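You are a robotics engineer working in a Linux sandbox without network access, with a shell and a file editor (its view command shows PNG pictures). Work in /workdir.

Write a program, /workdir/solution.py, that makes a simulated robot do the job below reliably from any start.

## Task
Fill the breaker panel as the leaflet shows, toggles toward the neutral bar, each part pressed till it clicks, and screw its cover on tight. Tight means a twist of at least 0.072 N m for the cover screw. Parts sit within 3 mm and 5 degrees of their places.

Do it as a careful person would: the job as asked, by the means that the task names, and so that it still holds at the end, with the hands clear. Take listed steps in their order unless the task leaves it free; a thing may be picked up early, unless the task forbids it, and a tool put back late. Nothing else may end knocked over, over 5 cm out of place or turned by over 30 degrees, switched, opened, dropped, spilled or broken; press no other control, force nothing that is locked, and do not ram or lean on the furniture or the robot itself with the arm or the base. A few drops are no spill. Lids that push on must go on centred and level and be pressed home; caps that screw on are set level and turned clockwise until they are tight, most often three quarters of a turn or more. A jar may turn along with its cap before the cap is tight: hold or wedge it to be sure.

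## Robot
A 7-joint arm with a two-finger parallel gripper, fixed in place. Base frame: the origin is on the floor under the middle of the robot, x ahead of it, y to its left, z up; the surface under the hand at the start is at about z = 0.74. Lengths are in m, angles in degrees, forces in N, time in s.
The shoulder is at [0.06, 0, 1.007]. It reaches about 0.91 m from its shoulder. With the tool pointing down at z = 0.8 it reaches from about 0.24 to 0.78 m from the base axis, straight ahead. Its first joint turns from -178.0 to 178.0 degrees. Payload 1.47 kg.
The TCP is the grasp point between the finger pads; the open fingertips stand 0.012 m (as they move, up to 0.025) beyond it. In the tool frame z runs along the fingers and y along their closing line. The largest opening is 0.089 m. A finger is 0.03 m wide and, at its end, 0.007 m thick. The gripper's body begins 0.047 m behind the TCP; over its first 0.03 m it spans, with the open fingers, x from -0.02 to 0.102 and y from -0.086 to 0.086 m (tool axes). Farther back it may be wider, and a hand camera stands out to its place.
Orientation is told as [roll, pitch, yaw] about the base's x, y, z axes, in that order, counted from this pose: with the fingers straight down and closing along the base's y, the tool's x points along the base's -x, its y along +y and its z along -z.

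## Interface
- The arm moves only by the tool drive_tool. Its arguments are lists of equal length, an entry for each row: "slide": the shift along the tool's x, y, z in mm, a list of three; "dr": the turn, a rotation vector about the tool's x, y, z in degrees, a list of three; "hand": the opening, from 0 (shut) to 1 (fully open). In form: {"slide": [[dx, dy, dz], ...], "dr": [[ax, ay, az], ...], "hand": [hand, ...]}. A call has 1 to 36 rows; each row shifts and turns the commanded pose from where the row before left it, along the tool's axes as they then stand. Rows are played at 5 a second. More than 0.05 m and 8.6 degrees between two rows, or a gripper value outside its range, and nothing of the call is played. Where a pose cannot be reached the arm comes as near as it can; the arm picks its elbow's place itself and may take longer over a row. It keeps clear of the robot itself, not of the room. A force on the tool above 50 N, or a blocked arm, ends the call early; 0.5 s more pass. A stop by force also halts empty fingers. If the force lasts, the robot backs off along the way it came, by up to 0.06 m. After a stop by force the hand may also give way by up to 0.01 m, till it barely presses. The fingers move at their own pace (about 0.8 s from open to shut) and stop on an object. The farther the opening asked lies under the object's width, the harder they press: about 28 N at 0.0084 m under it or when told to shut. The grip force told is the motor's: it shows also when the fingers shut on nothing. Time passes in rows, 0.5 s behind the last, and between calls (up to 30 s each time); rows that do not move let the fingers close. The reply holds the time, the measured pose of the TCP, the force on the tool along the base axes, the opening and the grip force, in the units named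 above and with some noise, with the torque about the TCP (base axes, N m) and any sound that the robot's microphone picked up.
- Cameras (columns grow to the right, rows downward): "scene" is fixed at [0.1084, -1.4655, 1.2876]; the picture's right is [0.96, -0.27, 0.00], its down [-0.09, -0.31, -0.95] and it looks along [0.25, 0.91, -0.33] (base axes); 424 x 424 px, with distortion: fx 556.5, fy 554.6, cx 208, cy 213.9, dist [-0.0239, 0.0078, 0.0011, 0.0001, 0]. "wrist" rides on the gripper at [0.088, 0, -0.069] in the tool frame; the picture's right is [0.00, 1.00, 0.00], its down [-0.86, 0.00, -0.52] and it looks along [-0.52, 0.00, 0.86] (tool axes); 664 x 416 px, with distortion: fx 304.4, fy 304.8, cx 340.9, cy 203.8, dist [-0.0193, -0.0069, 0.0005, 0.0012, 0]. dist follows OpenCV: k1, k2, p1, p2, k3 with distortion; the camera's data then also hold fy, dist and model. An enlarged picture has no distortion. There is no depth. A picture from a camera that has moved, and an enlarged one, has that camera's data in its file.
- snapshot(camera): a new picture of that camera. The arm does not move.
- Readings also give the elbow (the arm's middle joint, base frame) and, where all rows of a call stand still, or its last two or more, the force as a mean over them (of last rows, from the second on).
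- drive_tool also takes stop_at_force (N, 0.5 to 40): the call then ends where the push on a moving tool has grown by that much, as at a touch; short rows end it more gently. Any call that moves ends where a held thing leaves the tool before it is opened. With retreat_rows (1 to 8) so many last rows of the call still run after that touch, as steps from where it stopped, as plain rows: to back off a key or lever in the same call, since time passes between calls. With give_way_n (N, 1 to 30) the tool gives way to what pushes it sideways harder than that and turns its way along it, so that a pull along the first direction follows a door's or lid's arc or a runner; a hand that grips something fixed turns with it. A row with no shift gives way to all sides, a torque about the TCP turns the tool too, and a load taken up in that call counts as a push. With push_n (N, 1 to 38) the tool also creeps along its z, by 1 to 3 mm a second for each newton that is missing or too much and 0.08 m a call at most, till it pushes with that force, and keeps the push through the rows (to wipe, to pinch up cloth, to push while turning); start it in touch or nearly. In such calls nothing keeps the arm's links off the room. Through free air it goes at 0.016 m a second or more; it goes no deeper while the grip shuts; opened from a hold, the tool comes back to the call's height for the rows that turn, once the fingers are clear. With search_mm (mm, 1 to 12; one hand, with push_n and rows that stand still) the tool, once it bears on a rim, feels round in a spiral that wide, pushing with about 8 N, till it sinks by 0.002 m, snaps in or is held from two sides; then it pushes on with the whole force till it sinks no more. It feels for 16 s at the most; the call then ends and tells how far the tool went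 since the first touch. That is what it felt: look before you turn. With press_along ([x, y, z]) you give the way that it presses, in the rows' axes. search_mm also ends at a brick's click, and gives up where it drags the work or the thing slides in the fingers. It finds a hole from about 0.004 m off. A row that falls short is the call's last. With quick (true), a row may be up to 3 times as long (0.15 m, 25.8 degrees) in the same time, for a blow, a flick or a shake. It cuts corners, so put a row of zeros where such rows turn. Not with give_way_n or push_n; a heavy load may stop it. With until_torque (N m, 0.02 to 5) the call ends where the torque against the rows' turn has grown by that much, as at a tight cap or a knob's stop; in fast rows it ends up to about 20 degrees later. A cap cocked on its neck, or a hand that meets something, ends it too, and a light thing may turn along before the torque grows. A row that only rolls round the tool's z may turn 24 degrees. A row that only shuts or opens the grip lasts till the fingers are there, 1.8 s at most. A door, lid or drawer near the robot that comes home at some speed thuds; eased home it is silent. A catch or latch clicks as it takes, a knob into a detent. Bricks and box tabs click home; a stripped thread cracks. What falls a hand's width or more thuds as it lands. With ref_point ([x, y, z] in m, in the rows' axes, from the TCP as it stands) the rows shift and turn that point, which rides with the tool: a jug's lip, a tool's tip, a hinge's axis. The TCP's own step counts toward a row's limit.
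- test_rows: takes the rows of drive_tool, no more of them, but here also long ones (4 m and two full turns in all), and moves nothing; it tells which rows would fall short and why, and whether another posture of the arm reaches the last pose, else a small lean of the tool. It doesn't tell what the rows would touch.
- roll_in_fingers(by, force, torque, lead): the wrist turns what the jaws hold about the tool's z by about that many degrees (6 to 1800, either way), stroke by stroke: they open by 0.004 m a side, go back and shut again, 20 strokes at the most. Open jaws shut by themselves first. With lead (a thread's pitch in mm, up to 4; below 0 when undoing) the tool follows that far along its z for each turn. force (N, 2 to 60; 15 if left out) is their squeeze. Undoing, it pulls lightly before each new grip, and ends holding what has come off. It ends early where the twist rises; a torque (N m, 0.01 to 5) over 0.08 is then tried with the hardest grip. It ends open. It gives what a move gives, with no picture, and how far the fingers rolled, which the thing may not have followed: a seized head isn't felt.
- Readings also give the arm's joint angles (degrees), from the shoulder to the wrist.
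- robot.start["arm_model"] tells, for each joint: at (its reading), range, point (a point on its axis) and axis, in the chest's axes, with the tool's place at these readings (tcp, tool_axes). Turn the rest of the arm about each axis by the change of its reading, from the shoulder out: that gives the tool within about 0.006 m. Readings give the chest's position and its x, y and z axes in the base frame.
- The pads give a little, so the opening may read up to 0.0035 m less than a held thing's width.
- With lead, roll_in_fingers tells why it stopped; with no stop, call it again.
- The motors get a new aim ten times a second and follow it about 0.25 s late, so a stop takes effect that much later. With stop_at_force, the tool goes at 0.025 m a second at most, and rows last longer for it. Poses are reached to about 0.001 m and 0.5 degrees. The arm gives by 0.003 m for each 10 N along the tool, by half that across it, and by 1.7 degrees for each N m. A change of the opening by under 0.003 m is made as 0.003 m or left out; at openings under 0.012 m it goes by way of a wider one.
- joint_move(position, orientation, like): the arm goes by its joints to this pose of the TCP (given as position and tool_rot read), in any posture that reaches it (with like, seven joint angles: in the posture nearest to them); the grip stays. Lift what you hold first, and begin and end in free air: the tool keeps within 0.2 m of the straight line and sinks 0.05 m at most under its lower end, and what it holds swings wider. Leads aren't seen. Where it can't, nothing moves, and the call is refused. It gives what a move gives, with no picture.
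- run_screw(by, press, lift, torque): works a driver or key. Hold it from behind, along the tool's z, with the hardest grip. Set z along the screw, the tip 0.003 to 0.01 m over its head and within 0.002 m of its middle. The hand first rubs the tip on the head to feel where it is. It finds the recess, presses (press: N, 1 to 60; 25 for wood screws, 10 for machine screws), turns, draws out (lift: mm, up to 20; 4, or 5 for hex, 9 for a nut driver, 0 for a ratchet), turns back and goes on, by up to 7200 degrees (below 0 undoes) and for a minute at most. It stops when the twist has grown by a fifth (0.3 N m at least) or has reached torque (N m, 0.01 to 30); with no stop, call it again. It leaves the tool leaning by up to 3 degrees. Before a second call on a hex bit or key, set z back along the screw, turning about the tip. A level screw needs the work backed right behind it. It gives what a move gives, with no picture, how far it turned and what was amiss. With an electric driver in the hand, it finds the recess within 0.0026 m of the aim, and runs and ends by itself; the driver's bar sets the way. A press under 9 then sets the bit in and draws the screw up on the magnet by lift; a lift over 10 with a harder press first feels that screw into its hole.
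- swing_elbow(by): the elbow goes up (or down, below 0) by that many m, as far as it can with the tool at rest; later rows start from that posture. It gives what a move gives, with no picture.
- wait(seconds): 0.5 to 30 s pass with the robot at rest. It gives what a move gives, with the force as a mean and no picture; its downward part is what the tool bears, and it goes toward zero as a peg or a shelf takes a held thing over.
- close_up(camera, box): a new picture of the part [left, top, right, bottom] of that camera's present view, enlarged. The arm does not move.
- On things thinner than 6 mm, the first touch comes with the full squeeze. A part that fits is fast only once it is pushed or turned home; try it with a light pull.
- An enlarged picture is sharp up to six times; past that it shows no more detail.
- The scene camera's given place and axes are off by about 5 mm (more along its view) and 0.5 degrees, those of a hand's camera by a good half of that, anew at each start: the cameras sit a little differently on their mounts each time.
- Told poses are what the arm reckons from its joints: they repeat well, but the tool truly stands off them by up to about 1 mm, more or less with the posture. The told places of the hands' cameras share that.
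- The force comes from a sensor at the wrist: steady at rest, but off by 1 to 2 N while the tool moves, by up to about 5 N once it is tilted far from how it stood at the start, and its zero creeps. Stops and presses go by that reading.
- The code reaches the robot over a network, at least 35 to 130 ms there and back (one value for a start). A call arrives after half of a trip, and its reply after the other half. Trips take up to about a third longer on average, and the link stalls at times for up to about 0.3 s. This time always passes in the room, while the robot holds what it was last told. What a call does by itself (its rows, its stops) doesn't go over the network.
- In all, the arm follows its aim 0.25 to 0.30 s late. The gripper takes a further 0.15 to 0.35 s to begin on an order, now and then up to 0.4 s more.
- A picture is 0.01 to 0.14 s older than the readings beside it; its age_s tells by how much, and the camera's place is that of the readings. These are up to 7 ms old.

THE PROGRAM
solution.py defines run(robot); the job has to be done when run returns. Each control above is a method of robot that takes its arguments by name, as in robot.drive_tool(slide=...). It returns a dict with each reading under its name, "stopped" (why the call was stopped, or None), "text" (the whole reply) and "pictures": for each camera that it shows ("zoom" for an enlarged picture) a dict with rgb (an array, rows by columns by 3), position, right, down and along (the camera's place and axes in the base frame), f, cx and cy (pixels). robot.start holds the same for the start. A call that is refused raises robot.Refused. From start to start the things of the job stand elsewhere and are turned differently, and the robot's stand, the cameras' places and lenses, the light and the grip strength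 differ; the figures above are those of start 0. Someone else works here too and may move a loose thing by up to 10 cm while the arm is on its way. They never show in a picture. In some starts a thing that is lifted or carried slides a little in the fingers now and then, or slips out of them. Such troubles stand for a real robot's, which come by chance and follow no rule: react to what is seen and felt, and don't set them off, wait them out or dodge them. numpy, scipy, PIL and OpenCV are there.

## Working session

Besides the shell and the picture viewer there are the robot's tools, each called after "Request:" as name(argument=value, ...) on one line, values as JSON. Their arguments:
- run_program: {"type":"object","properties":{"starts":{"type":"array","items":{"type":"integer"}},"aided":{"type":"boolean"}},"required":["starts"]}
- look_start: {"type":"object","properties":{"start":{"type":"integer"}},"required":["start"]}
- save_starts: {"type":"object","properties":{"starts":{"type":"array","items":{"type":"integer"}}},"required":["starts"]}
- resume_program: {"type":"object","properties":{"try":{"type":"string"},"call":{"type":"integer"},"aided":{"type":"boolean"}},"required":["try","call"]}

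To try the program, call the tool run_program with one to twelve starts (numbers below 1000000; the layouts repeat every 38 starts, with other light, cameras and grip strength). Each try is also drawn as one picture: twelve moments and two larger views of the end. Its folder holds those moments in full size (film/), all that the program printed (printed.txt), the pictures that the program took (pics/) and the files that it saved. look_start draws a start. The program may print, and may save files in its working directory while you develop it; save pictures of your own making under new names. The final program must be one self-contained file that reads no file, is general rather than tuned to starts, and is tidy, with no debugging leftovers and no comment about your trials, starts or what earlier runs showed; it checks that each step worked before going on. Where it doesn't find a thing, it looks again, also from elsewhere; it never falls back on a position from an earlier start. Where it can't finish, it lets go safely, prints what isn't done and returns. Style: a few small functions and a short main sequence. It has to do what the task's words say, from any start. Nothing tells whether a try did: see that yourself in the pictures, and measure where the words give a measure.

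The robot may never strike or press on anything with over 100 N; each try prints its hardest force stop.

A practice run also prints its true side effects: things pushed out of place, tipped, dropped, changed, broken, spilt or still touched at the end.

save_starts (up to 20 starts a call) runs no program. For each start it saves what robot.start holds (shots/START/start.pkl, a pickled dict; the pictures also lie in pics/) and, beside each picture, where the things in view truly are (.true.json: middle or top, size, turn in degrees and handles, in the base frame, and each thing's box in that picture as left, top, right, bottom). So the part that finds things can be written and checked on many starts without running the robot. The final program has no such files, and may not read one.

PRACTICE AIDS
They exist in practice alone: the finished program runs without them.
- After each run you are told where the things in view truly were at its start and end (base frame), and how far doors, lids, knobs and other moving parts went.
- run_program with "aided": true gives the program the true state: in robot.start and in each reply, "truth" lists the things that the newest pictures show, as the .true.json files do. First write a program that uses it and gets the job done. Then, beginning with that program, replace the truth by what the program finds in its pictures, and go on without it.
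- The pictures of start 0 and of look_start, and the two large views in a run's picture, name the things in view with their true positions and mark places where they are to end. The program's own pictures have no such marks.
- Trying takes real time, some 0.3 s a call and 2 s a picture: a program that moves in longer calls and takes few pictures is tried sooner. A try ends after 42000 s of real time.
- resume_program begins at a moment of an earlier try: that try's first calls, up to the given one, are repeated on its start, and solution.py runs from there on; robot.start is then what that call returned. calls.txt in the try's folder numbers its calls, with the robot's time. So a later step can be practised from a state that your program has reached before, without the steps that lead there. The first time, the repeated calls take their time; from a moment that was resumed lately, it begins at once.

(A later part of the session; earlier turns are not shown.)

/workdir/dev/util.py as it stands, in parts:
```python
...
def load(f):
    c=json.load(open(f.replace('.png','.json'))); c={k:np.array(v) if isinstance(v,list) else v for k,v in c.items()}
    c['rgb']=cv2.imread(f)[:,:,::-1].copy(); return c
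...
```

```bash
cd /workdir; ls; ls src dev runs; cat src/a_geom.py src/b_shapes.py
```

```text
dev
pics
runs
shots
solution.py
src
start0
dev:
arm1.py
base0.py
exp0.py
exp1.py
kin0.py
look0.py
meas1.py
meas2.py
mont.py
panels.pkl
t_panel.py
util.py

runs:
002_start1
003_start0
004_start4
005_start9
006_start0
007_start9
008_start9
009_start9
010_start9
011_start9
012_start9
013_start9
014_start9
015_start9
016_start9

src:
a_geom.py
b_shapes.py
c_vision.py
"""Fills a breaker panel as its leaflet shows and screws the cover on.

Lengths are in millimetres, angles in degrees; a pose is a 4x4 matrix in the base frame.
"""
import functools
import itertools

import cv2
import numpy as np
from scipy import ndimage
from scipy.optimize import least_squares
from scipy.spatial import ConvexHull
from scipy.spatial.transform import Rotation

TABLE = 740.0
UP = np.array([0.0, 0.0, 1.0])


class Trouble(Exception):
    """A step did not work."""


# ---------------------------------------------------------------- geometry

def unit(v):
    return np.asarray(v, float) / np.linalg.norm(v)


def shift(x=0.0, y=0.0, z=0.0):
    T = np.eye(4)
    T[:3, 3] = x, y, z
    return T


def turn(x=0.0, y=0.0, z=0.0):
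    """The pose turned by a rotation vector."""
    T = np.eye(4)
    T[:3, :3] = cv2.Rodrigues(np.radians([float(x), float(y), float(z)]))[0]
    return T


def frame(origin, y, z):
    """The pose at origin with its z axis along z and its y axis nearest to y."""
    T = shift(*origin)
    T[:3, 2] = unit(z)
    T[:3, 0] = unit(np.cross(y, z))
    T[:3, 1] = np.cross(T[:3, 2], T[:3, 0])
    return T


def inv(T):
    return np.linalg.inv(T)


def at(T, points):
    return np.asarray(points, float) @ T[:3, :3].T + T[:3, 3]


def rotvec(T):
    return np.degrees(Rotation.from_matrix(T[:3, :3]).as_rotvec())


def heading(v):
    return np.degrees(np.arctan2(v[1], v[0]))


def gap(A, B):
    """Distance and angle between two poses."""
    return np.linalg.norm(A[:3, 3] - B[:3, 3]), np.linalg.norm(rotvec(inv(A) @ B))


def between(A, B, step=40.0, angle=8.0):
    """Poses on the straight way from A (left out) to B."""
    length, swing = gap(A, B)
    n = max(1, int(np.ceil(max(length / step, swing / angle))))
    spin, way = rotvec(inv(A) @ B), B[:3, 3] - A[:3, 3]
    return [shift(*way * k / n) @ A @ turn(*spin * k / n) for k in range(1, n + 1)]


DOWN = turn(y=180)


def tip_reach(width):
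    """How far the fingertips stand beyond the TCP at an opening."""
    return np.sqrt(55.0 ** 2 - (width / 2 - 9.0) ** 2) - 30.0


# ---------------------------------------------------------------- shapes

class Solid:
    """A convex body with its face planes and its edges."""

    def __init__(self, corners, colour=None):
        self.corners, self.colour = np.array(corners, float), colour
        hull = ConvexHull(self.corners)
        self.planes = np.unique(hull.equations.round(5), axis=0)
        ends, normals = [], []
        for i, neighbours in enumerate(hull.neighbors):
            for k, j in enumerate(neighbours):
                if j > i and hull.equations[i, :3] @ hull.equations[j, :3] < 0.9999:
                    ends.append(self.corners[np.delete(hull.simplices[i], k)])
                    normals.append(hull.equations[[i, j], :3])
        self.ends, self.normals = np.array(ends), np.array(normals)


def pieces(lines, length):
    """Cuts lines into pieces; gives their middles, half lengths as vectors and line numbers."""
    way = lines[:, 1] - lines[:, 0]
    count = np.ceil(np.linalg.norm(way, axis=1) / length).astype(int)
    line = np.repeat(np.arange(len(lines)), count)
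    part = (np.concatenate([np.arange(n) for n in count]) + 0.5) / count[line]
    return lines[line, 0] + way[line] * part[:, None], way[line] / count[line, None] / 2, line


class Shape:
    """Solids, and the lines to look for if these are not the solids' own edges."""

    def __init__(self, solids, lines=None):
        self.solids, self.lines = solids, None if lines is None else np.array(lines, float)
        self.corners = np.vstack([s.corners for s in solids])
        self.middle = (self.corners.min(0) + self.corners.max(0)) / 2
        self.radius = np.linalg.norm(self.corners - self.middle, axis=1).max()
        self.planes = np.vstack([s.planes for s in solids])
        self.firsts = np.cumsum([0] + [len(s.planes) for s in solids[:-1]])
        self.ends = np.vstack([s.ends for s in solids])
        self.normals = np.vstack([s.normals for s in solids])
        self.points = np.vstack([self.corners, pieces(self.ends, 6)[0]])

    def distance(self, points):
        """How far each point lies outside, at least."""
        heights = points @ self.planes[:, :3].T + self.planes[:, 3]
        return np.maximum.reduceat(heights, self.firsts, axis=1).min(1)

    def hides(self, points, eye):
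        """Which points the eye cannot see because of this shape."""
        height = points @ self.planes[:, :3].T + self.planes[:, 3] + 0.25
        rise = (eye - points) @ self.planes[:, :3].T + 1e-9
        enter = np.maximum.reduceat(np.where(rise < 0, -height / rise, 0), self.firsts, axis=1)
        leave = np.minimum.reduceat(np.where(rise > 0, -height / rise, 1), self.firsts, axis=1)
        return (np.maximum(enter, 0) < np.minimum(leave, 1)).any(1)

    def outline(self, eye):
        """The lines that show from the eye: creases and contours."""
        if self.lines is not None:
            return self.lines
        facing = np.einsum("efk,ek->ef", self.normals, eye - self.ends[:, 0]) > 0
        crease = (self.normals[:, 0] * self.normals[:, 1]).sum(1) < 0.8
        return self.ends[(facing[:, 0] != facing[:, 1]) | (facing[:, 0] & crease)]


def cuboid(x, y, z, colour=None):
    """Each extent is a pair of limits, or one number for as much to either side."""
    return Solid(list(itertools.product(*[(-e, e) if np.isscalar(e) else e for e in (x, y, z)])), colour)


def ring(radius, z, x=0.0, y=0.0, n=16):
    angles = np.arange(n) * 2 * np.pi / n
    return np.c_[x + radius * np.cos(angles), y + radius * np.sin(angles), np.full(n, z)]


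def lathe(*profile, n=16):
    return Solid(np.vstack([ring(radius, z, n=n) for radius, z in profile]))


def loop(corners):
    return list(zip(corners, np.roll(corners, 1, axis=0)))


def rectangle(x, y, z):
    return np.array([[x[0], y[0], z], [x[1], y[0], z], [x[1], y[1], z], [x[0], y[1], z]], float)


# The panel's frame lies on the table under the middle socket: x away from the neutral bar, y along the row.
LEAFLET_ORDER = ("blue", "red", "green", "white", "red", "blue", "red")
SLOTS = 25.5 * np.arange(3, -4, -1)
FLOOR, SOCKET, RIM, LID, POST, TROUGH = 3.0, 7.0, 52.0, 55.0, 110.0, -78.0
CONTACTS = [rectangle((-15, 15), (y - 6, y + 6), SOCKET) for y in SLOTS]
PANEL = Shape(
    [cuboid((-120, -117), 125, (0, RIM)), cuboid((67, 70), 125, (0, RIM)),
     cuboid((-120, 70), (122, 125), (0, RIM)), cuboid((-120, 70), (-125, -122), (0, RIM)),
     cuboid(11, (99, 122), (0, RIM)), cuboid(11, (-122, -99), (0, RIM)),
     cuboid((-120, 70), 125, (0, FLOOR)), cuboid(36, 92, (0, SOCKET - 0.1)),
     cuboid((30.5, 33.5), 90, (0, 11.5)), cuboid((-33.5, -30.5), 90, (0, 11.5)),
     *[cuboid(33, (y - 2, y + 2), (0, 11.5)) for y in 25.5 * np.arange(-3.5, 4)],
     cuboid((TROUGH - 9.5, TROUGH + 9.5), 53, (0, 24.5)),
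     cuboid((-36, -14), (125, 146), (0, 6)), cuboid((-36, -14), (-146, -125), (0, 6))],
    [line for corners in CONTACTS + [rectangle((-11, 11), (y - 11, y + 11), RIM) for y in (POST, -POST)]
     for line in loop(corners)])

# The cover's frame is the panel's when it is on, lifted to the rim.
LABELS = [rectangle((27.5, 44.5), (y - 10.5, y + 10.5), 3.1) for y in SLOTS]
HANDLE = -37.0
COVER = Shape(
    [cuboid((-120, -19.75), 125, (0, 3)), cuboid((19.75, 70), 125, (0, 3)),
     cuboid(19.75, (89.75, 125), (0, 3)), cuboid(19.75, (-125, -89.75), (0, 3)),
     cuboid((HANDLE - 6, HANDLE + 6), 24, (3, 21))],
    [line for corners in LABELS + [rectangle((-120, 70), (-125, 125), 3),
                                   rectangle((-19.75, 19.75), (-89.75, 89.75), 3)]
     for line in loop(corners)])

# A breaker stands on its frame's origin as in the panel, its toggle toward -x.
BLANK = Shape([cuboid(30, 10, (0, 7), "dark"), cuboid(36, 12.3, (7, 30), "dark"),
               cuboid(36, 12.3, (30, 45), "own"), cuboid(19, 12.3, (45, 60.5), "own")])
BREAKER = Shape(BLANK.solids + [Solid([[x + lean, y, z] for x in (-11.5, -4) for y in (-6, 6)
                                       for lean, z in ((0, 61), (-3, 71.5))], "dark")])
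STUDS = [np.array([0, y, 9.5]) for y in 12.0 * np.arange(-3.5, 4)]
BAR = Shape([cuboid(6, 50, 8)] + [Solid(np.vstack([ring(2.7, z, y=y, n=8) for z in (8, 11)])) for _, y, _ in STUDS])
# A screw's frame lies in the middle of its head, the shank along -z.
SCREW = Shape([lathe((4.5, -2), (4.5, 0.8), (3.5, 2)), lathe((1.6, -16), (2.4, -15.2), (2.4, -2))])
LEAFLET = Shape([Solid([[x, y, z] for y in (-210, 210) for x, z in ((0, 0), (153, 265), (158, 265), (193, 0))])],
                loop(np.array([[0, -210, 1], [0, 210, 1], [153, 210, 265], [153, -210, 265]])))


@functools.lru_cache(maxsize=None)
def hand_shape(opening):
    """The gripper with its camera and the last link, in the tool frame."""
    half, tip = opening / 2, tip_reach(opening)
    solids = [Solid([[x * s, y, z] for s in (1, -1) for y in (53, -53) for x, z in ((24, -43), (38, -150))]),
              cuboid((-58, -30), 20, (-122, -78)), lathe((45, -150), (45, -295), n=8),
              Solid([[x, y, z] for y in (14, -14) for x, z in ((74, -78), (95, -58), (108, -85), (35, -128))])]
    for s in (1, -1):
        link = ((half, tip - 50), (half + 17, tip - 38), (56 + 0.74 * half, -32 - 0.66 * half), (50, -92))
        solids += [cuboid(16, sorted((s * half, s * (half + 7))), (tip - 10, tip)),
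                   cuboid(16, sorted((s * half, s * (half + 14))), (tip - 50, tip - 10)),
                   Solid([[x, s * y, z] for x in (8, -8) for y, z in link])]
    return Shape(solids)


class Thing:
    def __init__(self, kind, shape, pose):
        self.kind, self.shape, self.pose = kind, shape, pose

    @property
    def middle(self):
        return at(self.pose, self.shape.middle)


def hand_at(pose, opening):
    return Thing("hand", hand_shape(round(opening)), pose)


def clearance(mover, obstacles, enough=30.0):
    """The least gap between a thing and the obstacles, if it is less than enough."""
    least, points = enough, at(mover.pose, mover.shape.points)
    for other in obstacles:
        near = np.linalg.norm(points - other.middle, axis=1) < other.shape.radius + enough
        if near.any():
            least = min(least, other.shape.distance(at(inv(other.pose), points[near])).min(),
                        mover.shape.distance(at(inv(mover.pose) @ other.pose, other.shape.corners)).min())
    return least
```

```bash
cd /workdir; cat src/c_vision.py dev/arm1.py dev/exp1.py dev/t_panel.py dev/util.py dev/mont.py
```

```text
# ---------------------------------------------------------------- pictures

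class View:
    """A picture of the wrist camera; fix corrects the camera's told place."""

    def __init__(self, picture, fix, hand):
        self.told = frame(np.multiply(picture["position"], 1000), picture["down"], picture["along"])
        self.fix, self.hand = fix, hand
        self.f, self.centre = picture["f"], np.array([picture["cx"], picture["cy"]])
        self.rgb = np.ascontiguousarray(picture["rgb"], np.float32)
        self.smooth = cv2.GaussianBlur(self.rgb, (0, 0), 0.9)
        self.size = np.array(self.rgb.shape[1::-1])

    @property
    def pose(self):
        return self.told @ self.fix

    @property
    def eye(self):
        return self.pose[:3, 3]

    def pixels(self, points):
        p = at(inv(self.pose), points)
        return p[..., :2] / np.maximum(p[..., 2:], 1) * self.f + self.centre

    def ground(self, pixels, z):
        """Where the rays through the pixels meet the level z."""
        flat = (np.asarray(pixels, float) - self.centre) / self.f
        rays = np.concatenate([flat, np.ones_like(flat[..., :1])], -1) @ self.pose[:3, :3].T
        return self.eye + rays * (z - self.eye[2]) / np.minimum(rays[..., 2:], -1e-3)

    def scale(self, points):
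        """Pixels to a millimetre there."""
        return self.f / at(inv(self.pose), points)[..., 2]

    def cover(self, things, margin=0):
        """Mask of the pixels that the things take up."""
        mask = np.zeros(self.rgb.shape[:2], np.uint8)
        for thing in things:
            for solid in thing.shape.solids:
                corners = at(thing.pose, solid.corners)
                if (at(inv(self.pose), corners)[:, 2] > 12).all():
                    hull = cv2.convexHull(self.pixels(corners).round().astype(np.int32))
                    cv2.fillConvexPoly(mask, hull, 1)
                    if margin:
                        width = 2 * margin * self.scale(corners.mean(0))
                        cv2.polylines(mask, [hull], True, 1, int(np.clip(width, 1, 200)))
        return mask > 0

    def free(self):
        """Mask of the pixels that the fingers leave free."""
        return ~self.cover([self.hand], 1.5)

    def sample(self, image, pixels):
        grid = np.asarray(pixels, np.float32)
        flat = grid.reshape(len(grid), -1, 2)
        values = cv2.remap(np.asarray(image, np.float32), flat, None, cv2.INTER_LINEAR)
        return values.reshape(grid.shape[:-1] + np.shape(image)[2:])

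    def sees(self, points, things=()):
        seen = self.sample(self.free, self.pixels(points)) > 0.99
        for thing in things:
            back = inv(thing.pose)
            seen &= ~thing.shape.hides(at(back, points), at(back, self.eye))
        return seen


def edge_pieces(view, thing, others):
    """The visible pieces of a thing's outline, in its own frame."""
    lines = thing.shape.outline(at(inv(thing.pose), view.eye))
    middles, halves, _ = pieces(lines, 7)
    seen = view.sees(at(thing.pose, middles), [thing, *others])
    return middles[seen], halves[seen]


def edge_profiles(view, middles, halves, span):
    """Contrast across each piece, at offsets (in pixels) up to span millimetres to either side."""
    pixels = view.pixels(middles)
    along = view.pixels(middles + halves) - pixels
    across = along[:, ::-1] * [1, -1] / (np.linalg.norm(along, axis=1, keepdims=True) + 1e-9)
    scale = view.scale(middles.mean(0))
    stride = max(0.5, scale / 8)
    offsets = np.arange(-np.ceil(span * scale / stride) - 4, np.ceil(span * scale / stride) + 5) * stride
    grid = (pixels[:, None, None] + along[:, None, None] * np.linspace(-0.8, 0.8, 7)[:, None]
            + across[:, None, None] * offsets[:, None, None])
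    colours = view.sample(view.smooth, grid).mean(2)
    step = np.linalg.norm(colours[:, 4:] - colours[:, :-4], axis=2)
    return pixels, across, offsets[2:-2], step / (colours[:, 2:-2].mean(2) + 40)


def edge_quality(view, thing, others=(), span=0.6):
    """The share of a thing's visible outline that the picture bears out."""
    middles, halves = edge_pieces(view, thing, others)
    if len(middles) < 8:
        return 0.0
    contrast = edge_profiles(view, at(thing.pose, middles), halves @ thing.pose[:3, :3].T, span)[3]
    return float(np.clip(contrast.max(1) / 0.2, 0, 1).mean())


def fit(thing, views, slack, others=(), spans=(4, 2, 1), axes=None, camera_slack=None):
    """Moves a thing till its outline lies on the pictures' edges.

    slack tells how far it may shift along and turn about the axes (the base's if None).
    With camera_slack the views' common correction is fitted too.
    """
    slack = np.r_[slack, np.zeros(6) if camera_slack is None else camera_slack].astype(float)
    loose, x = np.nonzero(slack)[0], np.zeros(12)
    pivot, first, fix = shift(*thing.middle), thing.pose, views[0].fix.copy()
    pivot[:3, :3] = np.eye(3) if axes is None else axes[:3, :3]

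    def apply(values):
        x[loose] = values
        thing.pose = pivot @ shift(*x[:3]) @ turn(*x[3:6]) @ inv(pivot) @ first
        views[0].fix[:] = fix @ shift(*x[6:9]) @ turn(*x[9:])

    def misfit(values):
        apply(values)
        parts = [((view.pixels(at(thing.pose, middles)) - found) * across).sum(1) * weight
                 for view, middles, found, across, weight in matches]
        return np.concatenate(parts + [values / slack[loose]])

    for span in spans:
        matches = []
        for view in views:
            middles, halves = edge_pieces(view, thing, others)
            if len(middles) < 8:
                continue
            pixels, across, offsets, contrast = edge_profiles(
                view, at(thing.pose, middles), halves @ thing.pose[:3, :3].T, span)
            liking = np.sqrt(contrast) * np.exp(-0.5 * (offsets / offsets[-1]) ** 2)
            crest = contrast >= ndimage.maximum_filter1d(contrast, 3, axis=1)
            best = (liking * crest)[:, 1:-1].argmax(1) + 1
            low, peak, high = (contrast[np.arange(len(best)), best + k] for k in (-1, 0, 1))
            nudge = np.clip((high - low) / (4 * peak - 2 * low - 2 * high + 1e-9), -0.5, 0.5)
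            found = pixels + across * (offsets[best] + nudge * (offsets[1] - offsets[0]))[:, None]
            weight = np.clip(peak / 0.2, 0, 1) / view.scale(thing.middle) / (0.3 * span)
            matches.append((view, middles, found, across, weight))
        apply(least_squares(misfit, x[loose], loss="cauchy", x_scale=slack[loose], max_nfev=15).x)
    return float(np.mean([edge_quality(view, thing, others) for view in views]))


ON_TABLE = (10, 10, 0, 0, 0, 10)


class Chart:
    """A level grid of cells for views from above; rows run along its frame's y, columns along x."""

    def __init__(self, pose, x, y, cell):
        self.pose, self.cell = pose @ shift(x[0], y[0]), cell
        xs, ys = np.meshgrid(np.arange(0, x[1] - x[0], cell), np.arange(0, y[1] - y[0], cell))
        self.points = at(self.pose, np.dstack([xs, ys, 0 * xs]))

    def cells(self, points):
        return at(inv(self.pose), points)[..., :2] / self.cell

    def draw(self, views, image_of):
        """Takes each cell from the view that looks most steeply onto it; also tells which were seen."""
        chart, nearest = None, np.full(self.points.shape[:2], np.inf)
        for view in views:
            pixels = view.pixels(self.points)
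            values = view.sample(image_of(view), pixels)
            off = np.linalg.norm((self.points - view.eye)[..., :2], axis=2)
            take = (view.sample(view.free, pixels) > 0.99) & (off < nearest)
            chart = np.zeros_like(values) if chart is None else chart
            chart[take], nearest[take] = values[take], off[take]
        return chart, np.isfinite(nearest)

    def match(self, image, patches, headings):
        """The pose and likeness where a drawing of coloured patches, the first the largest, fits best."""
        middle, best = patches[0][0].mean(0) * [1, 1, 0], (None, -1.0)
        half = np.ceil(np.ptp(patches[0][0], axis=0)[:2] / 2 / self.cell).astype(int)
        drawing = np.zeros((2 * half[1] + 1, 2 * half[0] + 1, 3), np.float32)
        drawing[:] = patches[0][1]
        for corners, colour in patches[1:]:
            outline = ((corners - middle)[:, :2] / self.cell + half) * 16
            cv2.fillConvexPoly(drawing, outline.round().astype(np.int32), colour, shift=4)
        side = int(np.hypot(*image.shape[:2]))
        for angle in headings:
            warp = cv2.getRotationMatrix2D((image.shape[1] / 2, image.shape[0] / 2), float(angle), 1)
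            warp[:, 2] += (side - np.array(image.shape[1::-1])) / 2
            turned = cv2.warpAffine(image, warp, (side, side))
            _, likeness, _, corner = cv2.minMaxLoc(cv2.matchTemplate(turned, drawing, cv2.TM_CCOEFF_NORMED))
            if likeness > best[1]:
                x, y = cv2.invertAffineTransform(warp) @ [*(corner + half), 1] * self.cell
                best = self.pose @ shift(x, y) @ turn(z=angle) @ shift(*-middle), likeness
        return best


def panel_in(view):
    """The panel's pose by its row of copper contacts, or None."""
    chart = Chart(shift(z=TABLE + SOCKET), (100, 850), (-500, 700), 3.0)
    image, _ = chart.draw([view], lambda v: v.smooth)
    warmth = np.clip(image[..., :1] - image[..., 2:], 0, None).repeat(3, axis=2)
    patches = [(rectangle((-33, 33), (-92, 92), 0), (0, 0, 0))] + [(c, (1, 1, 1)) for c in CONTACTS]
    pose, likeness = chart.match(warmth, patches, range(0, 180, 4))
    if likeness < 0.55:
        return None
    beside = [view.sample(view.smooth, view.pixels(at(pose, [[s * TROUGH, y, 17] for y in range(-40, 41, 10)]))).mean()
              for s in (1, -1)]
    return shift(z=-SOCKET) @ pose @ turn(z=0 if beside[0] < beside[1] else 180), likeness, beside
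class Kinematics:
    def __init__(self, start):
        model = start["arm_model"]
        chest = shift(*np.multiply(start["chest position"], 1000))
        chest[:3, :3] = np.transpose(start["chest axes"])
        self.zero = np.radians(model["at"])
        self.low, self.high = np.radians(model["range"]).T + [[0.08], [-0.08]]
        self.points = at(chest, np.multiply(model["point"], 1000))
        self.axes = np.array([unit(chest[:3, :3] @ a) for a in model["axis"]])
        self.tool = chest @ frame(np.multiply(model["tcp"], 1000), *model["tool_axes"][1:])

    def forward(self, q):
        R, t = np.eye(3), np.zeros(3)
        points, axes = np.zeros((7, 3)), np.zeros((7, 3))
        for i, change in enumerate(q - self.zero):
            points[i], axes[i] = R @ self.points[i] + t, R @ self.axes[i]
            R = R @ cv2.Rodrigues(self.axes[i] * change)[0]
            t = points[i] - R @ self.points[i]
        T = shift(*t)
        T[:3, :3] = R
        return T @ self.tool, points, axes

    def follow(self, goal, q, relax=0):
        rest = q
        for step in range(relax + 25):
            T, points, axes = self.forward(q)
            error = np.r_[(goal - T)[:3, 3] / 1000, 0.25 * cv2.Rodrigues(goal[:3, :3] @ T[:3, :3].T)[0].ravel()]
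            if step >= relax and np.abs(error).max() < 3e-4:
                return q
            J = np.vstack([np.cross(axes, T[:3, 3] - points).T / 1000, 0.25 * axes.T])
            Ji = J.T @ np.linalg.inv(J @ J.T + (1e-5 + 0.02 * error @ error) * np.eye(6))
            change = Ji @ error + (step < relax) * 0.4 * (np.eye(7) - Ji @ J) @ (rest - q)
            q = np.clip(q + change * min(1, 0.5 / (np.abs(change).max() + 1e-9)), self.low, self.high)
        return None

    def posture(self, goal):
        wrist = at(goal, [0, 0, -200]) - self.points[0]
        swing = np.arctan2(wrist[1], wrist[0])
        side = np.array([-np.sin(swing), np.cos(swing), 0])
        roll = np.arctan2(-goal[:3, 0] @ side, -goal[:3, 1] @ side)
        for last in (roll, roll - np.sign(roll) * 2 * np.pi):
            q = self.follow(goal, np.array([swing, 0, 0, 1.7, 0, 1.6, np.clip(last, -2.8, 2.8)]), relax=8)
            if q is not None:
                return q
        return None


class Arm:
    def __init__(self, robot):
        self.robot, self.kin = robot, Kinematics(robot.start)
        self.read(robot.start)
        self.aim, self.opening = self.pose, self.width

    def read(self, reply):
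        self.reply = reply
        self.pose = shift(*np.multiply(reply["position"], 1000))
        self.pose[:3, :3] = Rotation.from_euler("xyz", reply["tool_rot"], degrees=True).as_matrix() @ DOWN[:3, :3]
        self.width = reply["grip_width"] * 1000
        self.force = np.array(reply.get("mean force", reply["force"]))
        self.joints = np.radians(reply["joint angles"])
        return reply

    def drive(self, poses, **options):
        for first in range(0, len(poses), 36):
            slides, turns = [], []
            for goal in poses[first:first + 36]:
                step = inv(self.aim) @ goal
                slides.append(step[:3, 3].round(1).tolist())
                turns.append(rotvec(step).round(1).tolist())
                self.aim = self.aim @ shift(*slides[-1]) @ turn(*turns[-1])
            reply = self.read(self.robot.drive_tool(slide=slides, dr=turns, hand=[min(1, self.opening / 89)] * len(slides), **options))
            if reply["stopped"] or "push_n" in options or "give_way_n" in options:
                self.aim = self.pose
                break
        return reply

    def move(self, goal, step=40.0, angle=8.0, **options):
        return self.drive(between(self.aim, goal, step, angle), **options)

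    def grip(self, opening):
        self.opening = opening
        return self.drive([self.aim] * 2)

    def jump(self, goal, q=None, depth=0):
        q = self.kin.posture(goal) if q is None else q
        angles = Rotation.from_matrix((goal @ DOWN)[:3, :3]).as_euler("xyz", degrees=True)
        try:
            r = self.read(self.robot.joint_move(position=(goal[:3, 3] / 1000).tolist(), orientation=angles.tolist(), like=np.degrees(q).tolist()))
        except self.robot.Refused as e:
            print('refused', e, depth)
            if depth > 2: raise
            mid = (q + self.joints) / 2
            print('mid', self.kin.forward(mid)[0][:3,3].round())
            self.jump(self.kin.forward(mid)[0], mid, depth + 1)
            return self.jump(goal, q, depth + 1)
        self.aim = goal
        return r
def say(tag,r,a=None):
    print(tag,'t',r['clock'],np.round(np.array(r['position'])*1000,1).tolist(),r['tool_rot'],'F',r.get('mean force',r['force']),'M',r['moment'],'w',r['grip_width'],r['grip_force'],r['stopped'],
      [l for l in r['text'].split('\n') if not l.startswith(('clock','position','tool_rot','force','mean force','moment','grip_','joint','elbow','chest'))])
BOX=shift(535.7,-29.8,740)@turn(z=-.23)
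CAM=frame([88,0,-69],[-.8562,0,-.5166],[-.5166,0,.8562])
def view(t,dist,az,tilt):
    return shift(*t)@turn(z=az)@turn(y=tilt)@shift(z=dist)@frame([0,0,0],[-1,0,0],[0,0,-1])@inv(CAM)
def zoom(a,t,half):
    v=at(inv(a.pose@CAM),t); w=a.robot.start['pictures']['wrist'] if 'wrist' in a.robot.start['pictures'] else dict(cx=335,cy=205,f=304)
    u=w['cx']+w['f']*v[0]/v[2]; vv=w['cy']+w['f']*v[1]/v[2]; h=w['f']*half/v[2]
    return a.robot.close_up(camera='wrist',box=[int(max(0,u-h)),int(max(0,vv-h*.626)),int(min(664,u+h)),int(min(416,vv+h*.626))])
def szoom(a,t,half,sc):
    v=np.array([sc['right'],sc['down'],sc['along']])@(np.array(t)/1000-sc['position'])
    u=sc['cx']+sc['f']*v[0]/v[2]; w=sc['cy']+sc['f']*v[1]/v[2]; h=sc['f']*half/1000/v[2]
    a.robot.close_up(camera='scene',box=[int(u-h),int(w-h),int(u+h),int(w+h)])
def up(z): return shift(z=z)
import pickle,time,glob,json
exec(''.join(open(f).read() for f in ['src/a_geom.py','src/b_shapes.py','src/c_vision.py']))
out={}
for s in range(20):
    st=pickle.load(open(f'shots/{s}/start.pkl','rb')); p=dict(st['pictures']['wrist'] if 'pictures' in st else st['wrist'])
    K=np.array([[p['f'],0,p['cx']],[0,p['fy'],p['cy']],[0,0,1]]); p['rgb']=cv2.undistort(p['rgb'],K,p['dist'])
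    T=shift(*np.multiply(st['position'],1000)); T[:3,:3]=Rotation.from_euler('xyz',st['tool_rot'],degrees=True).as_matrix()@DOWN[:3,:3]
    v=View(p,np.eye(4),hand_at(T,89)); t=time.time(); r=panel_in(v)
    if r is None: print(s,None); continue
    th=Thing('panel',PANEL,r[0]); q=fit(th,[v],(10,10,3,0,0,5),spans=(5,3,2)); out[s]=th.pose
    print(s,th.pose[:3,3].round(),round(heading(th.pose[:3,0]),1),round(r[1],2),np.round(r[2]),round(q,2),round(time.time()-t,1),(inv(T)@v.told)[:3,3].round(1),rotvec(inv(T)@v.told).round(1),p['f'],T[:3,3])
pickle.dump(out,open('dev/panels.pkl','wb'))
rel={}
for s in out:
    for c in ('scene','wrist'):
        for t in json.load(open(f'shots/{s}/pics/000_{c}.true.json'))['things']:
            k=t['name'] if 'amp' not in t['name'] and 'blank' not in t['name'] else 'brk'
            rel.setdefault(k,[]).append(np.r_[at(inv(out[s]),np.multiply(t['centre'],1000))[:2],t['foot_top_z'][0],(t['yaw']-heading(out[s][:3,0]))])
for k,v in rel.items(): print(k,len(v),np.min(v,0).round(3),np.max(v,0).round(3))
import numpy as np,cv2,json
def load(f):
    c=json.load(open(f.replace('.png','.json'))); c={k:np.array(v) if isinstance(v,list) else v for k,v in c.items()}
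    c['rgb']=cv2.imread(f)[:,:,::-1].copy(); return c
def proj(c,P):
    v=(np.asarray(P,float)-c['position'])@np.array([c['right'],c['down'],c['along']]).T
    x,y=v[...,0]/v[...,2],v[...,1]/v[...,2]
    if 'dist' in c:
        k1,k2,p1,p2,k3=c['dist'];r=x*x+y*y;g=1+k1*r+k2*r*r
        x,y=x*g+2*p1*x*y+p2*(r+2*x*x),y*g+p1*(r+2*y*y)+2*p2*x*y
    return np.stack([c['cx']+c['f']*x,c['cy']+c.get('fy',c['f'])*y],-1)
def back(c,uv,z):
    x,y=(uv[0]-c['cx'])/c['f'],(uv[1]-c['cy'])/c.get('fy',c['f'])
    d=c['along']+x*c['right']+y*c['down']; return c['position']+d*(z-c['position'][2])/d[2]
import sys
from PIL import Image
# usage: mont.py out ncols scale files... ; a file may end in @180 to be rotated
out,n,sc=sys.argv[1],int(sys.argv[2]),float(sys.argv[3])
ims=[]
for f in sys.argv[4:]:
    rot=0
    if '@' in f: f,rot=f.split('@'); rot=int(rot)
    im=Image.open(f).convert('RGB').rotate(rot,expand=True)
    ims.append(im.resize((int(im.width*sc),int(im.height*sc)),Image.LANCZOS))
w=max(i.width for i in ims);h=max(i.height for i in ims)
m=Image.new('RGB',(w*n,h*((len(ims)+n-1)//n)))
for k,im in enumerate(ims): m.paste(im,((k%n)*w,(k//n)*h))
m.save(out)
```

```bash
cd /workdir; cat solution.py | tail -60; ls shots/0 shots/0/pics start0/pics; ls runs/016_start9 runs/016_start9/*; python3 -c "
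import json
for c in ('scene','wrist'):
  d=json.load(open(f'shots/0/pics/000_{c}.true.json'))
  for t in d['things']: print(t)
"; python3 dev/mont.py /tmp/a.png 2 1 start0/pics/000_scene.png start0/pics/000_wrist.png
```

```text
            print('mid', self.kin.forward(mid)[0][:3,3].round())
            self.jump(self.kin.forward(mid)[0], mid, depth + 1)
            return self.jump(goal, q, depth + 1)
        self.aim = goal
        return r
def say(tag,r,a=None):
    print(tag,'t',r['clock'],np.round(np.array(r['position'])*1000,1).tolist(),r['tool_rot'],'F',r.get('mean force',r['force']),'M',r['moment'],'w',r['grip_width'],r['grip_force'],r['stopped'],
      [l for l in r['text'].split('\n') if not l.startswith(('clock','position','tool_rot','force','mean force','moment','grip_','joint','elbow','chest'))])
BOX=shift(535.7,-29.8,740)@turn(z=-.23)
CAM=frame([88,0,-69],[-.8562,0,-.5166],[-.5166,0,.8562])
def view(t,dist,az,tilt):
    return shift(*t)@turn(z=az)@turn(y=tilt)@shift(z=dist)@frame([0,0,0],[-1,0,0],[0,0,-1])@inv(CAM)
def zoom(a,t,half):
    v=at(inv(a.pose@CAM),t); w=a.robot.start['pictures']['wrist'] if 'wrist' in a.robot.start['pictures'] else dict(cx=335,cy=205,f=304)
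    u=w['cx']+w['f']*v[0]/v[2]; vv=w['cy']+w['f']*v[1]/v[2]; h=w['f']*half/v[2]
    return a.robot.close_up(camera='wrist',box=[int(max(0,u-h)),int(max(0,vv-h*.626)),int(min(664,u+h)),int(min(416,vv+h*.626))])
def szoom(a,t,half,sc):
    v=np.array([sc['right'],sc['down'],sc['along']])@(np.array(t)/1000-sc['position'])
    u=sc['cx']+sc['f']*v[0]/v[2]; w=sc['cy']+sc['f']*v[1]/v[2]; h=sc['f']*half/1000/v[2]
    a.robot.close_up(camera='scene',box=[int(u-h),int(w-h),int(u+h),int(w+h)])
def up(z): return shift(z=z)
import time
def swing(a,G,A,B,lift):
    a.move(up(lift)@A@G,20); n=between(up(lift)@A,up(lift)@B,30,7); a.drive([p@G for p in n])
def run(robot):
    a=Arm(robot); sc=robot.start['pictures']['scene']; t0=time.time()
    F=shift(656,196,746)@turn(z=-163)
    P=frame(F[:3,3],UP,-F[:3,1]); 
    e=P[:3,0]*np.sign(-P[1,0]*0+P[0,0])*-1   # end towards robot goes up
    def corner(c,zt,y,side):  # tool with a fingertip corner at c
        T=frame(c,y,zt); return T
    zt=unit(-e-UP); y=np.cross(zt,unit(UP-e))
    T=frame(P[:3,3]+25*e-5*UP,y,zt)@shift(16,0,-tip_reach(16))
    print(T.round(2)); G=inv(P)@T
    a.grip(32); a.jump(up(60)@T@shift(z=-30)); a.move(T@shift(z=-30)); say('at',a.move(T,10)); say('grip',a.grip(0))
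    ax=np.cross(e,UP); Q=shift(480,330,790)@turn(z=0)@turn(*ax*90)@shift(*-P[:3,3])@P; Q[:3,3]=[640,170,790]
    swing(a,G,P,Q,60); say('w',a.grip(0)); a.move(up(4)@Q@G,20); say('set',a.move(up(-4)@Q@G,2,stop_at_force=3)); szoom(a,Q[:3,3],90,sc); say('open',a.grip(34))
    a.move(a.aim@shift(z=-40),10); a.move(up(60)@a.aim); szoom(a,Q[:3,3],90,sc)
    b=Q[:3,2]; zt=unit(-b-UP); x=unit(b-UP)
    T=frame(Q[:3,3]+20*UP-6*b,np.cross(zt,x),zt)@shift(-16,0,-tip_reach(12)); G=inv(Q)@T
    a.jump(up(50)@T@shift(z=-45)); a.move(T@shift(z=-45)); say('at',a.move(T,10)); zoom(a,at(a.pose,[0,0,20]),50); say('grip',a.grip(0))
    W=shift(*Q[:3,3])@turn(*np.cross(b,UP)*90)@shift(*-Q[:3,3])@Q; W[:3,3]=[620,200,748]
    swing(a,G,Q,up(42)@W,30); a.move(up(4)@W@G,20); say('set',a.move(up(-4)@W@G,2,stop_at_force=3)); a.grip(30); a.move(a.aim@shift(z=-30),10); a.move(up(50)@a.aim)
    G=shift(z=-1+tip_reach(12))@DOWN
    if (W@G)[1,0]<0: G=G@turn(z=180)
    a.jump(up(60)@W@G); zoom(a,W[:3,3],70); a.move(W@G,10); say('grip',a.grip(0)); a.move(up(120)@W@G)
    D=BOX@shift(-78,0,25+8)@turn(z=90)
    if (D@G)[1,0]<0: D=D@turn(z=180)
    a.jump(up(80)@D@G); a.move(up(4)@D@G,20); zoom(a,D[:3,3],70)
    for f in (4,12,25,38):
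        say('push%d'%f,a.move(up(-15)@a.aim,2,stop_at_force=f)); print((inv(D@G)@a.pose)[:3,3].round(1))
    a.grip(22); a.move(up(100)@a.aim,20)
    # blank
    P=shift(493,-224,740)@turn(z=-93+90*0); G=shift(-5,0,46+tip_reach(38))@DOWN
    P=shift(493,-224,740)@turn(z=87)
    a.grip(56); a.jump(up(50)@P@G); zoom(a,P[:3,3]+[0,0,50],60); a.move(P@G,10); say('grip',a.grip(0)); a.move(up(100)@P@G); say('w',a.grip(0))
    D=BOX@shift(0,0,7)@turn(z=90); a.move(up(93)@D@G); a.move(up(9)@D@G,20);  zoom(a,D[:3,3]+[0,0,30],70)
    for f in (4,12,25,38):
        say('push%d'%f,a.move(up(-15)@a.aim,2,stop_at_force=f)); print((inv(D@G)@a.pose)[:3,3].round(1))
    a.grip(50); a.move(up(100)@a.aim,20); zoom(a,D[:3,3],150); print(time.time()-t0)
shots/0:
pics
start.pkl

shots/0/pics:
000_scene.json
000_scene.png
000_scene.true.json
000_wrist.json
000_wrist.png
000_wrist.true.json

start0/pics:
000_scene.json
000_scene.png
000_wrist.json
000_wrist.png
runs/016_start9/calls.txt
runs/016_start9/film.png
runs/016_start9/printed.txt
runs/016_start9/solution.py

runs/016_start9:
calls.txt
film
film.png
pics
printed.txt
solution.py

runs/016_start9/film:
00_0s.png
01_5s.png
02_17s.png
03_23s.png
04_29s.png
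05_41s.png
06_46s.png
07_59s.png
08_68s.png
09_74s.png
10_85s.png
11_89s.png

runs/016_start9/pics:
000_scene.json
000_scene.png
000_wrist.json
000_wrist.png
014_zoom.json
014_zoom.png
018_zoom.json
018_zoom.png
023_zoom.json
023_zoom.png
036_zoom.json
036_zoom.png
043_zoom.json
043_zoom.png
055_zoom.json
055_zoom.png
063_zoom.json
063_zoom.png
072_zoom.json
072_zoom.png
{'name': 'panel cover', 'centre': [0.521, 0.219, 0.75], 'size': [0.25, 0.19, 0.021], 'yaw': 71.0, 'tilt': 0, 'foot_top_z': [0.74, 0.761], 'box': [156, 187, 220, 211]}
{'name': 'fifteen amp breaker', 'centre': [0.463, -0.371, 0.752], 'size': [0.025, 0.072, 0.072], 'yaw': 20.0, 'tilt': 90, 'foot_top_z': [0.74, 0.765], 'box': [213, 259, 247, 283]}
{'name': 'twenty amp breaker', 'centre': [0.658, -0.102, 0.752], 'size': [0.025, 0.072, 0.072], 'yaw': -25.0, 'tilt': 90, 'foot_top_z': [0.74, 0.765], 'box': [256, 216, 278, 235]}
{'name': 'thirty amp breaker', 'centre': [0.609, -0.637, 0.752], 'size': [0.025, 0.072, 0.072], 'yaw': -41.0, 'tilt': 90, 'foot_top_z': [0.74, 0.765], 'box': [322, 306, 364, 339]}
{'name': 'blank filler', 'centre': [0.411, -0.581, 0.752], 'size': [0.025, 0.072, 0.061], 'yaw': -123.0, 'tilt': 90, 'foot_top_z': [0.74, 0.765], 'box': [212, 306, 254, 335]}
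{'name': 'twenty amp breaker', 'centre': [0.337, -0.219, 0.752], 'size': [0.025, 0.072, 0.072], 'yaw': 91.0, 'tilt': 90, 'foot_top_z': [0.74, 0.765], 'box': [143, 242, 175, 261]}
{'name': 'fifteen amp breaker', 'centre': [0.364, -0.097, 0.752], 'size': [0.025, 0.072, 0.072], 'yaw': 52.0, 'tilt': 90, 'foot_top_z': [0.74, 0.765], 'box': [148, 224, 177, 242]}
{'name': 'twenty amp breaker', 'centre': [0.664, -0.237, 0.752], 'size': [0.025, 0.072, 0.072], 'yaw': -109.0, 'tilt': 90, 'foot_top_z': [0.74, 0.765], 'box': [272, 235, 302, 252]}
{'name': 'neutral bar', 'centre': [0.702, 0.13, 0.746], 'size': [0.1, 0.012, 0.016], 'yaw': -94.0, 'tilt': 90, 'foot_top_z': [0.74, 0.752], 'box': [244, 195, 259, 208]}
{'name': 'cover screw', 'centre': [0.344, -0.341, 0.743], 'size': [0.009, 0.009, 0.018], 'yaw': 116.0, 'tilt': 80, 'foot_top_z': [0.736, 0.751]}
{'name': 'panel cover', 'centre': [0.521, 0.219, 0.75], 'size': [0.25, 0.19, 0.021], 'yaw': 71.0, 'tilt': 0, 'foot_top_z': [0.74, 0.761], 'box': [339, 97, 556, 253]}
{'name': 'fifteen amp breaker', 'centre': [0.463, -0.371, 0.752], 'size': [0.025, 0.072, 0.072], 'yaw': 20.0, 'tilt': 90, 'foot_top_z': [0.74, 0.765], 'box': [-12, 134, 56, 190]}
{'name': 'twenty amp breaker', 'centre': [0.658, -0.102, 0.752], 'size': [0.025, 0.072, 0.072], 'yaw': -25.0, 'tilt': 90, 'foot_top_z': [0.74, 0.765], 'box': [217, 258, 258, 290]}
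{'name': 'thirty amp breaker', 'centre': [0.609, -0.637, 0.752], 'size': [0.025, 0.072, 0.072], 'yaw': -41.0, 'tilt': 90, 'foot_top_z': [0.74, 0.765]}
{'name': 'blank filler', 'centre': [0.411, -0.581, 0.752], 'size': [0.025, 0.072, 0.061], 'yaw': -123.0, 'tilt': 90, 'foot_top_z': [0.74, 0.765]}
{'name': 'twenty amp breaker', 'centre': [0.337, -0.219, 0.752], 'size': [0.025, 0.072, 0.072], 'yaw': 91.0, 'tilt': 90, 'foot_top_z': [0.74, 0.765], 'box': [45, 14, 128, 89]}
{'name': 'fifteen amp breaker', 'centre': [0.364, -0.097, 0.752], 'size': [0.025, 0.072, 0.072], 'yaw': 52.0, 'tilt': 90, 'foot_top_z': [0.74, 0.765], 'box': [159, 43, 236, 119]}
{'name': 'twenty amp breaker', 'centre': [0.664, -0.237, 0.752], 'size': [0.025, 0.072, 0.072], 'yaw': -109.0, 'tilt': 90, 'foot_top_z': [0.74, 0.765], 'box': [129, 258, 178, 291]}
{'name': 'neutral bar', 'centre': [0.702, 0.13, 0.746], 'size': [0.1, 0.012, 0.016], 'yaw': -94.0, 'tilt': 90, 'foot_top_z': [0.74, 0.752], 'box': [344, 276, 403, 289]}
{'name': 'cover screw', 'centre': [0.344, -0.341, 0.743], 'size': [0.009, 0.009, 0.018], 'yaw': 116.0, 'tilt': 80, 'foot_top_z': [0.736, 0.751], 'box': [-9, 58, 6, 69]}
```

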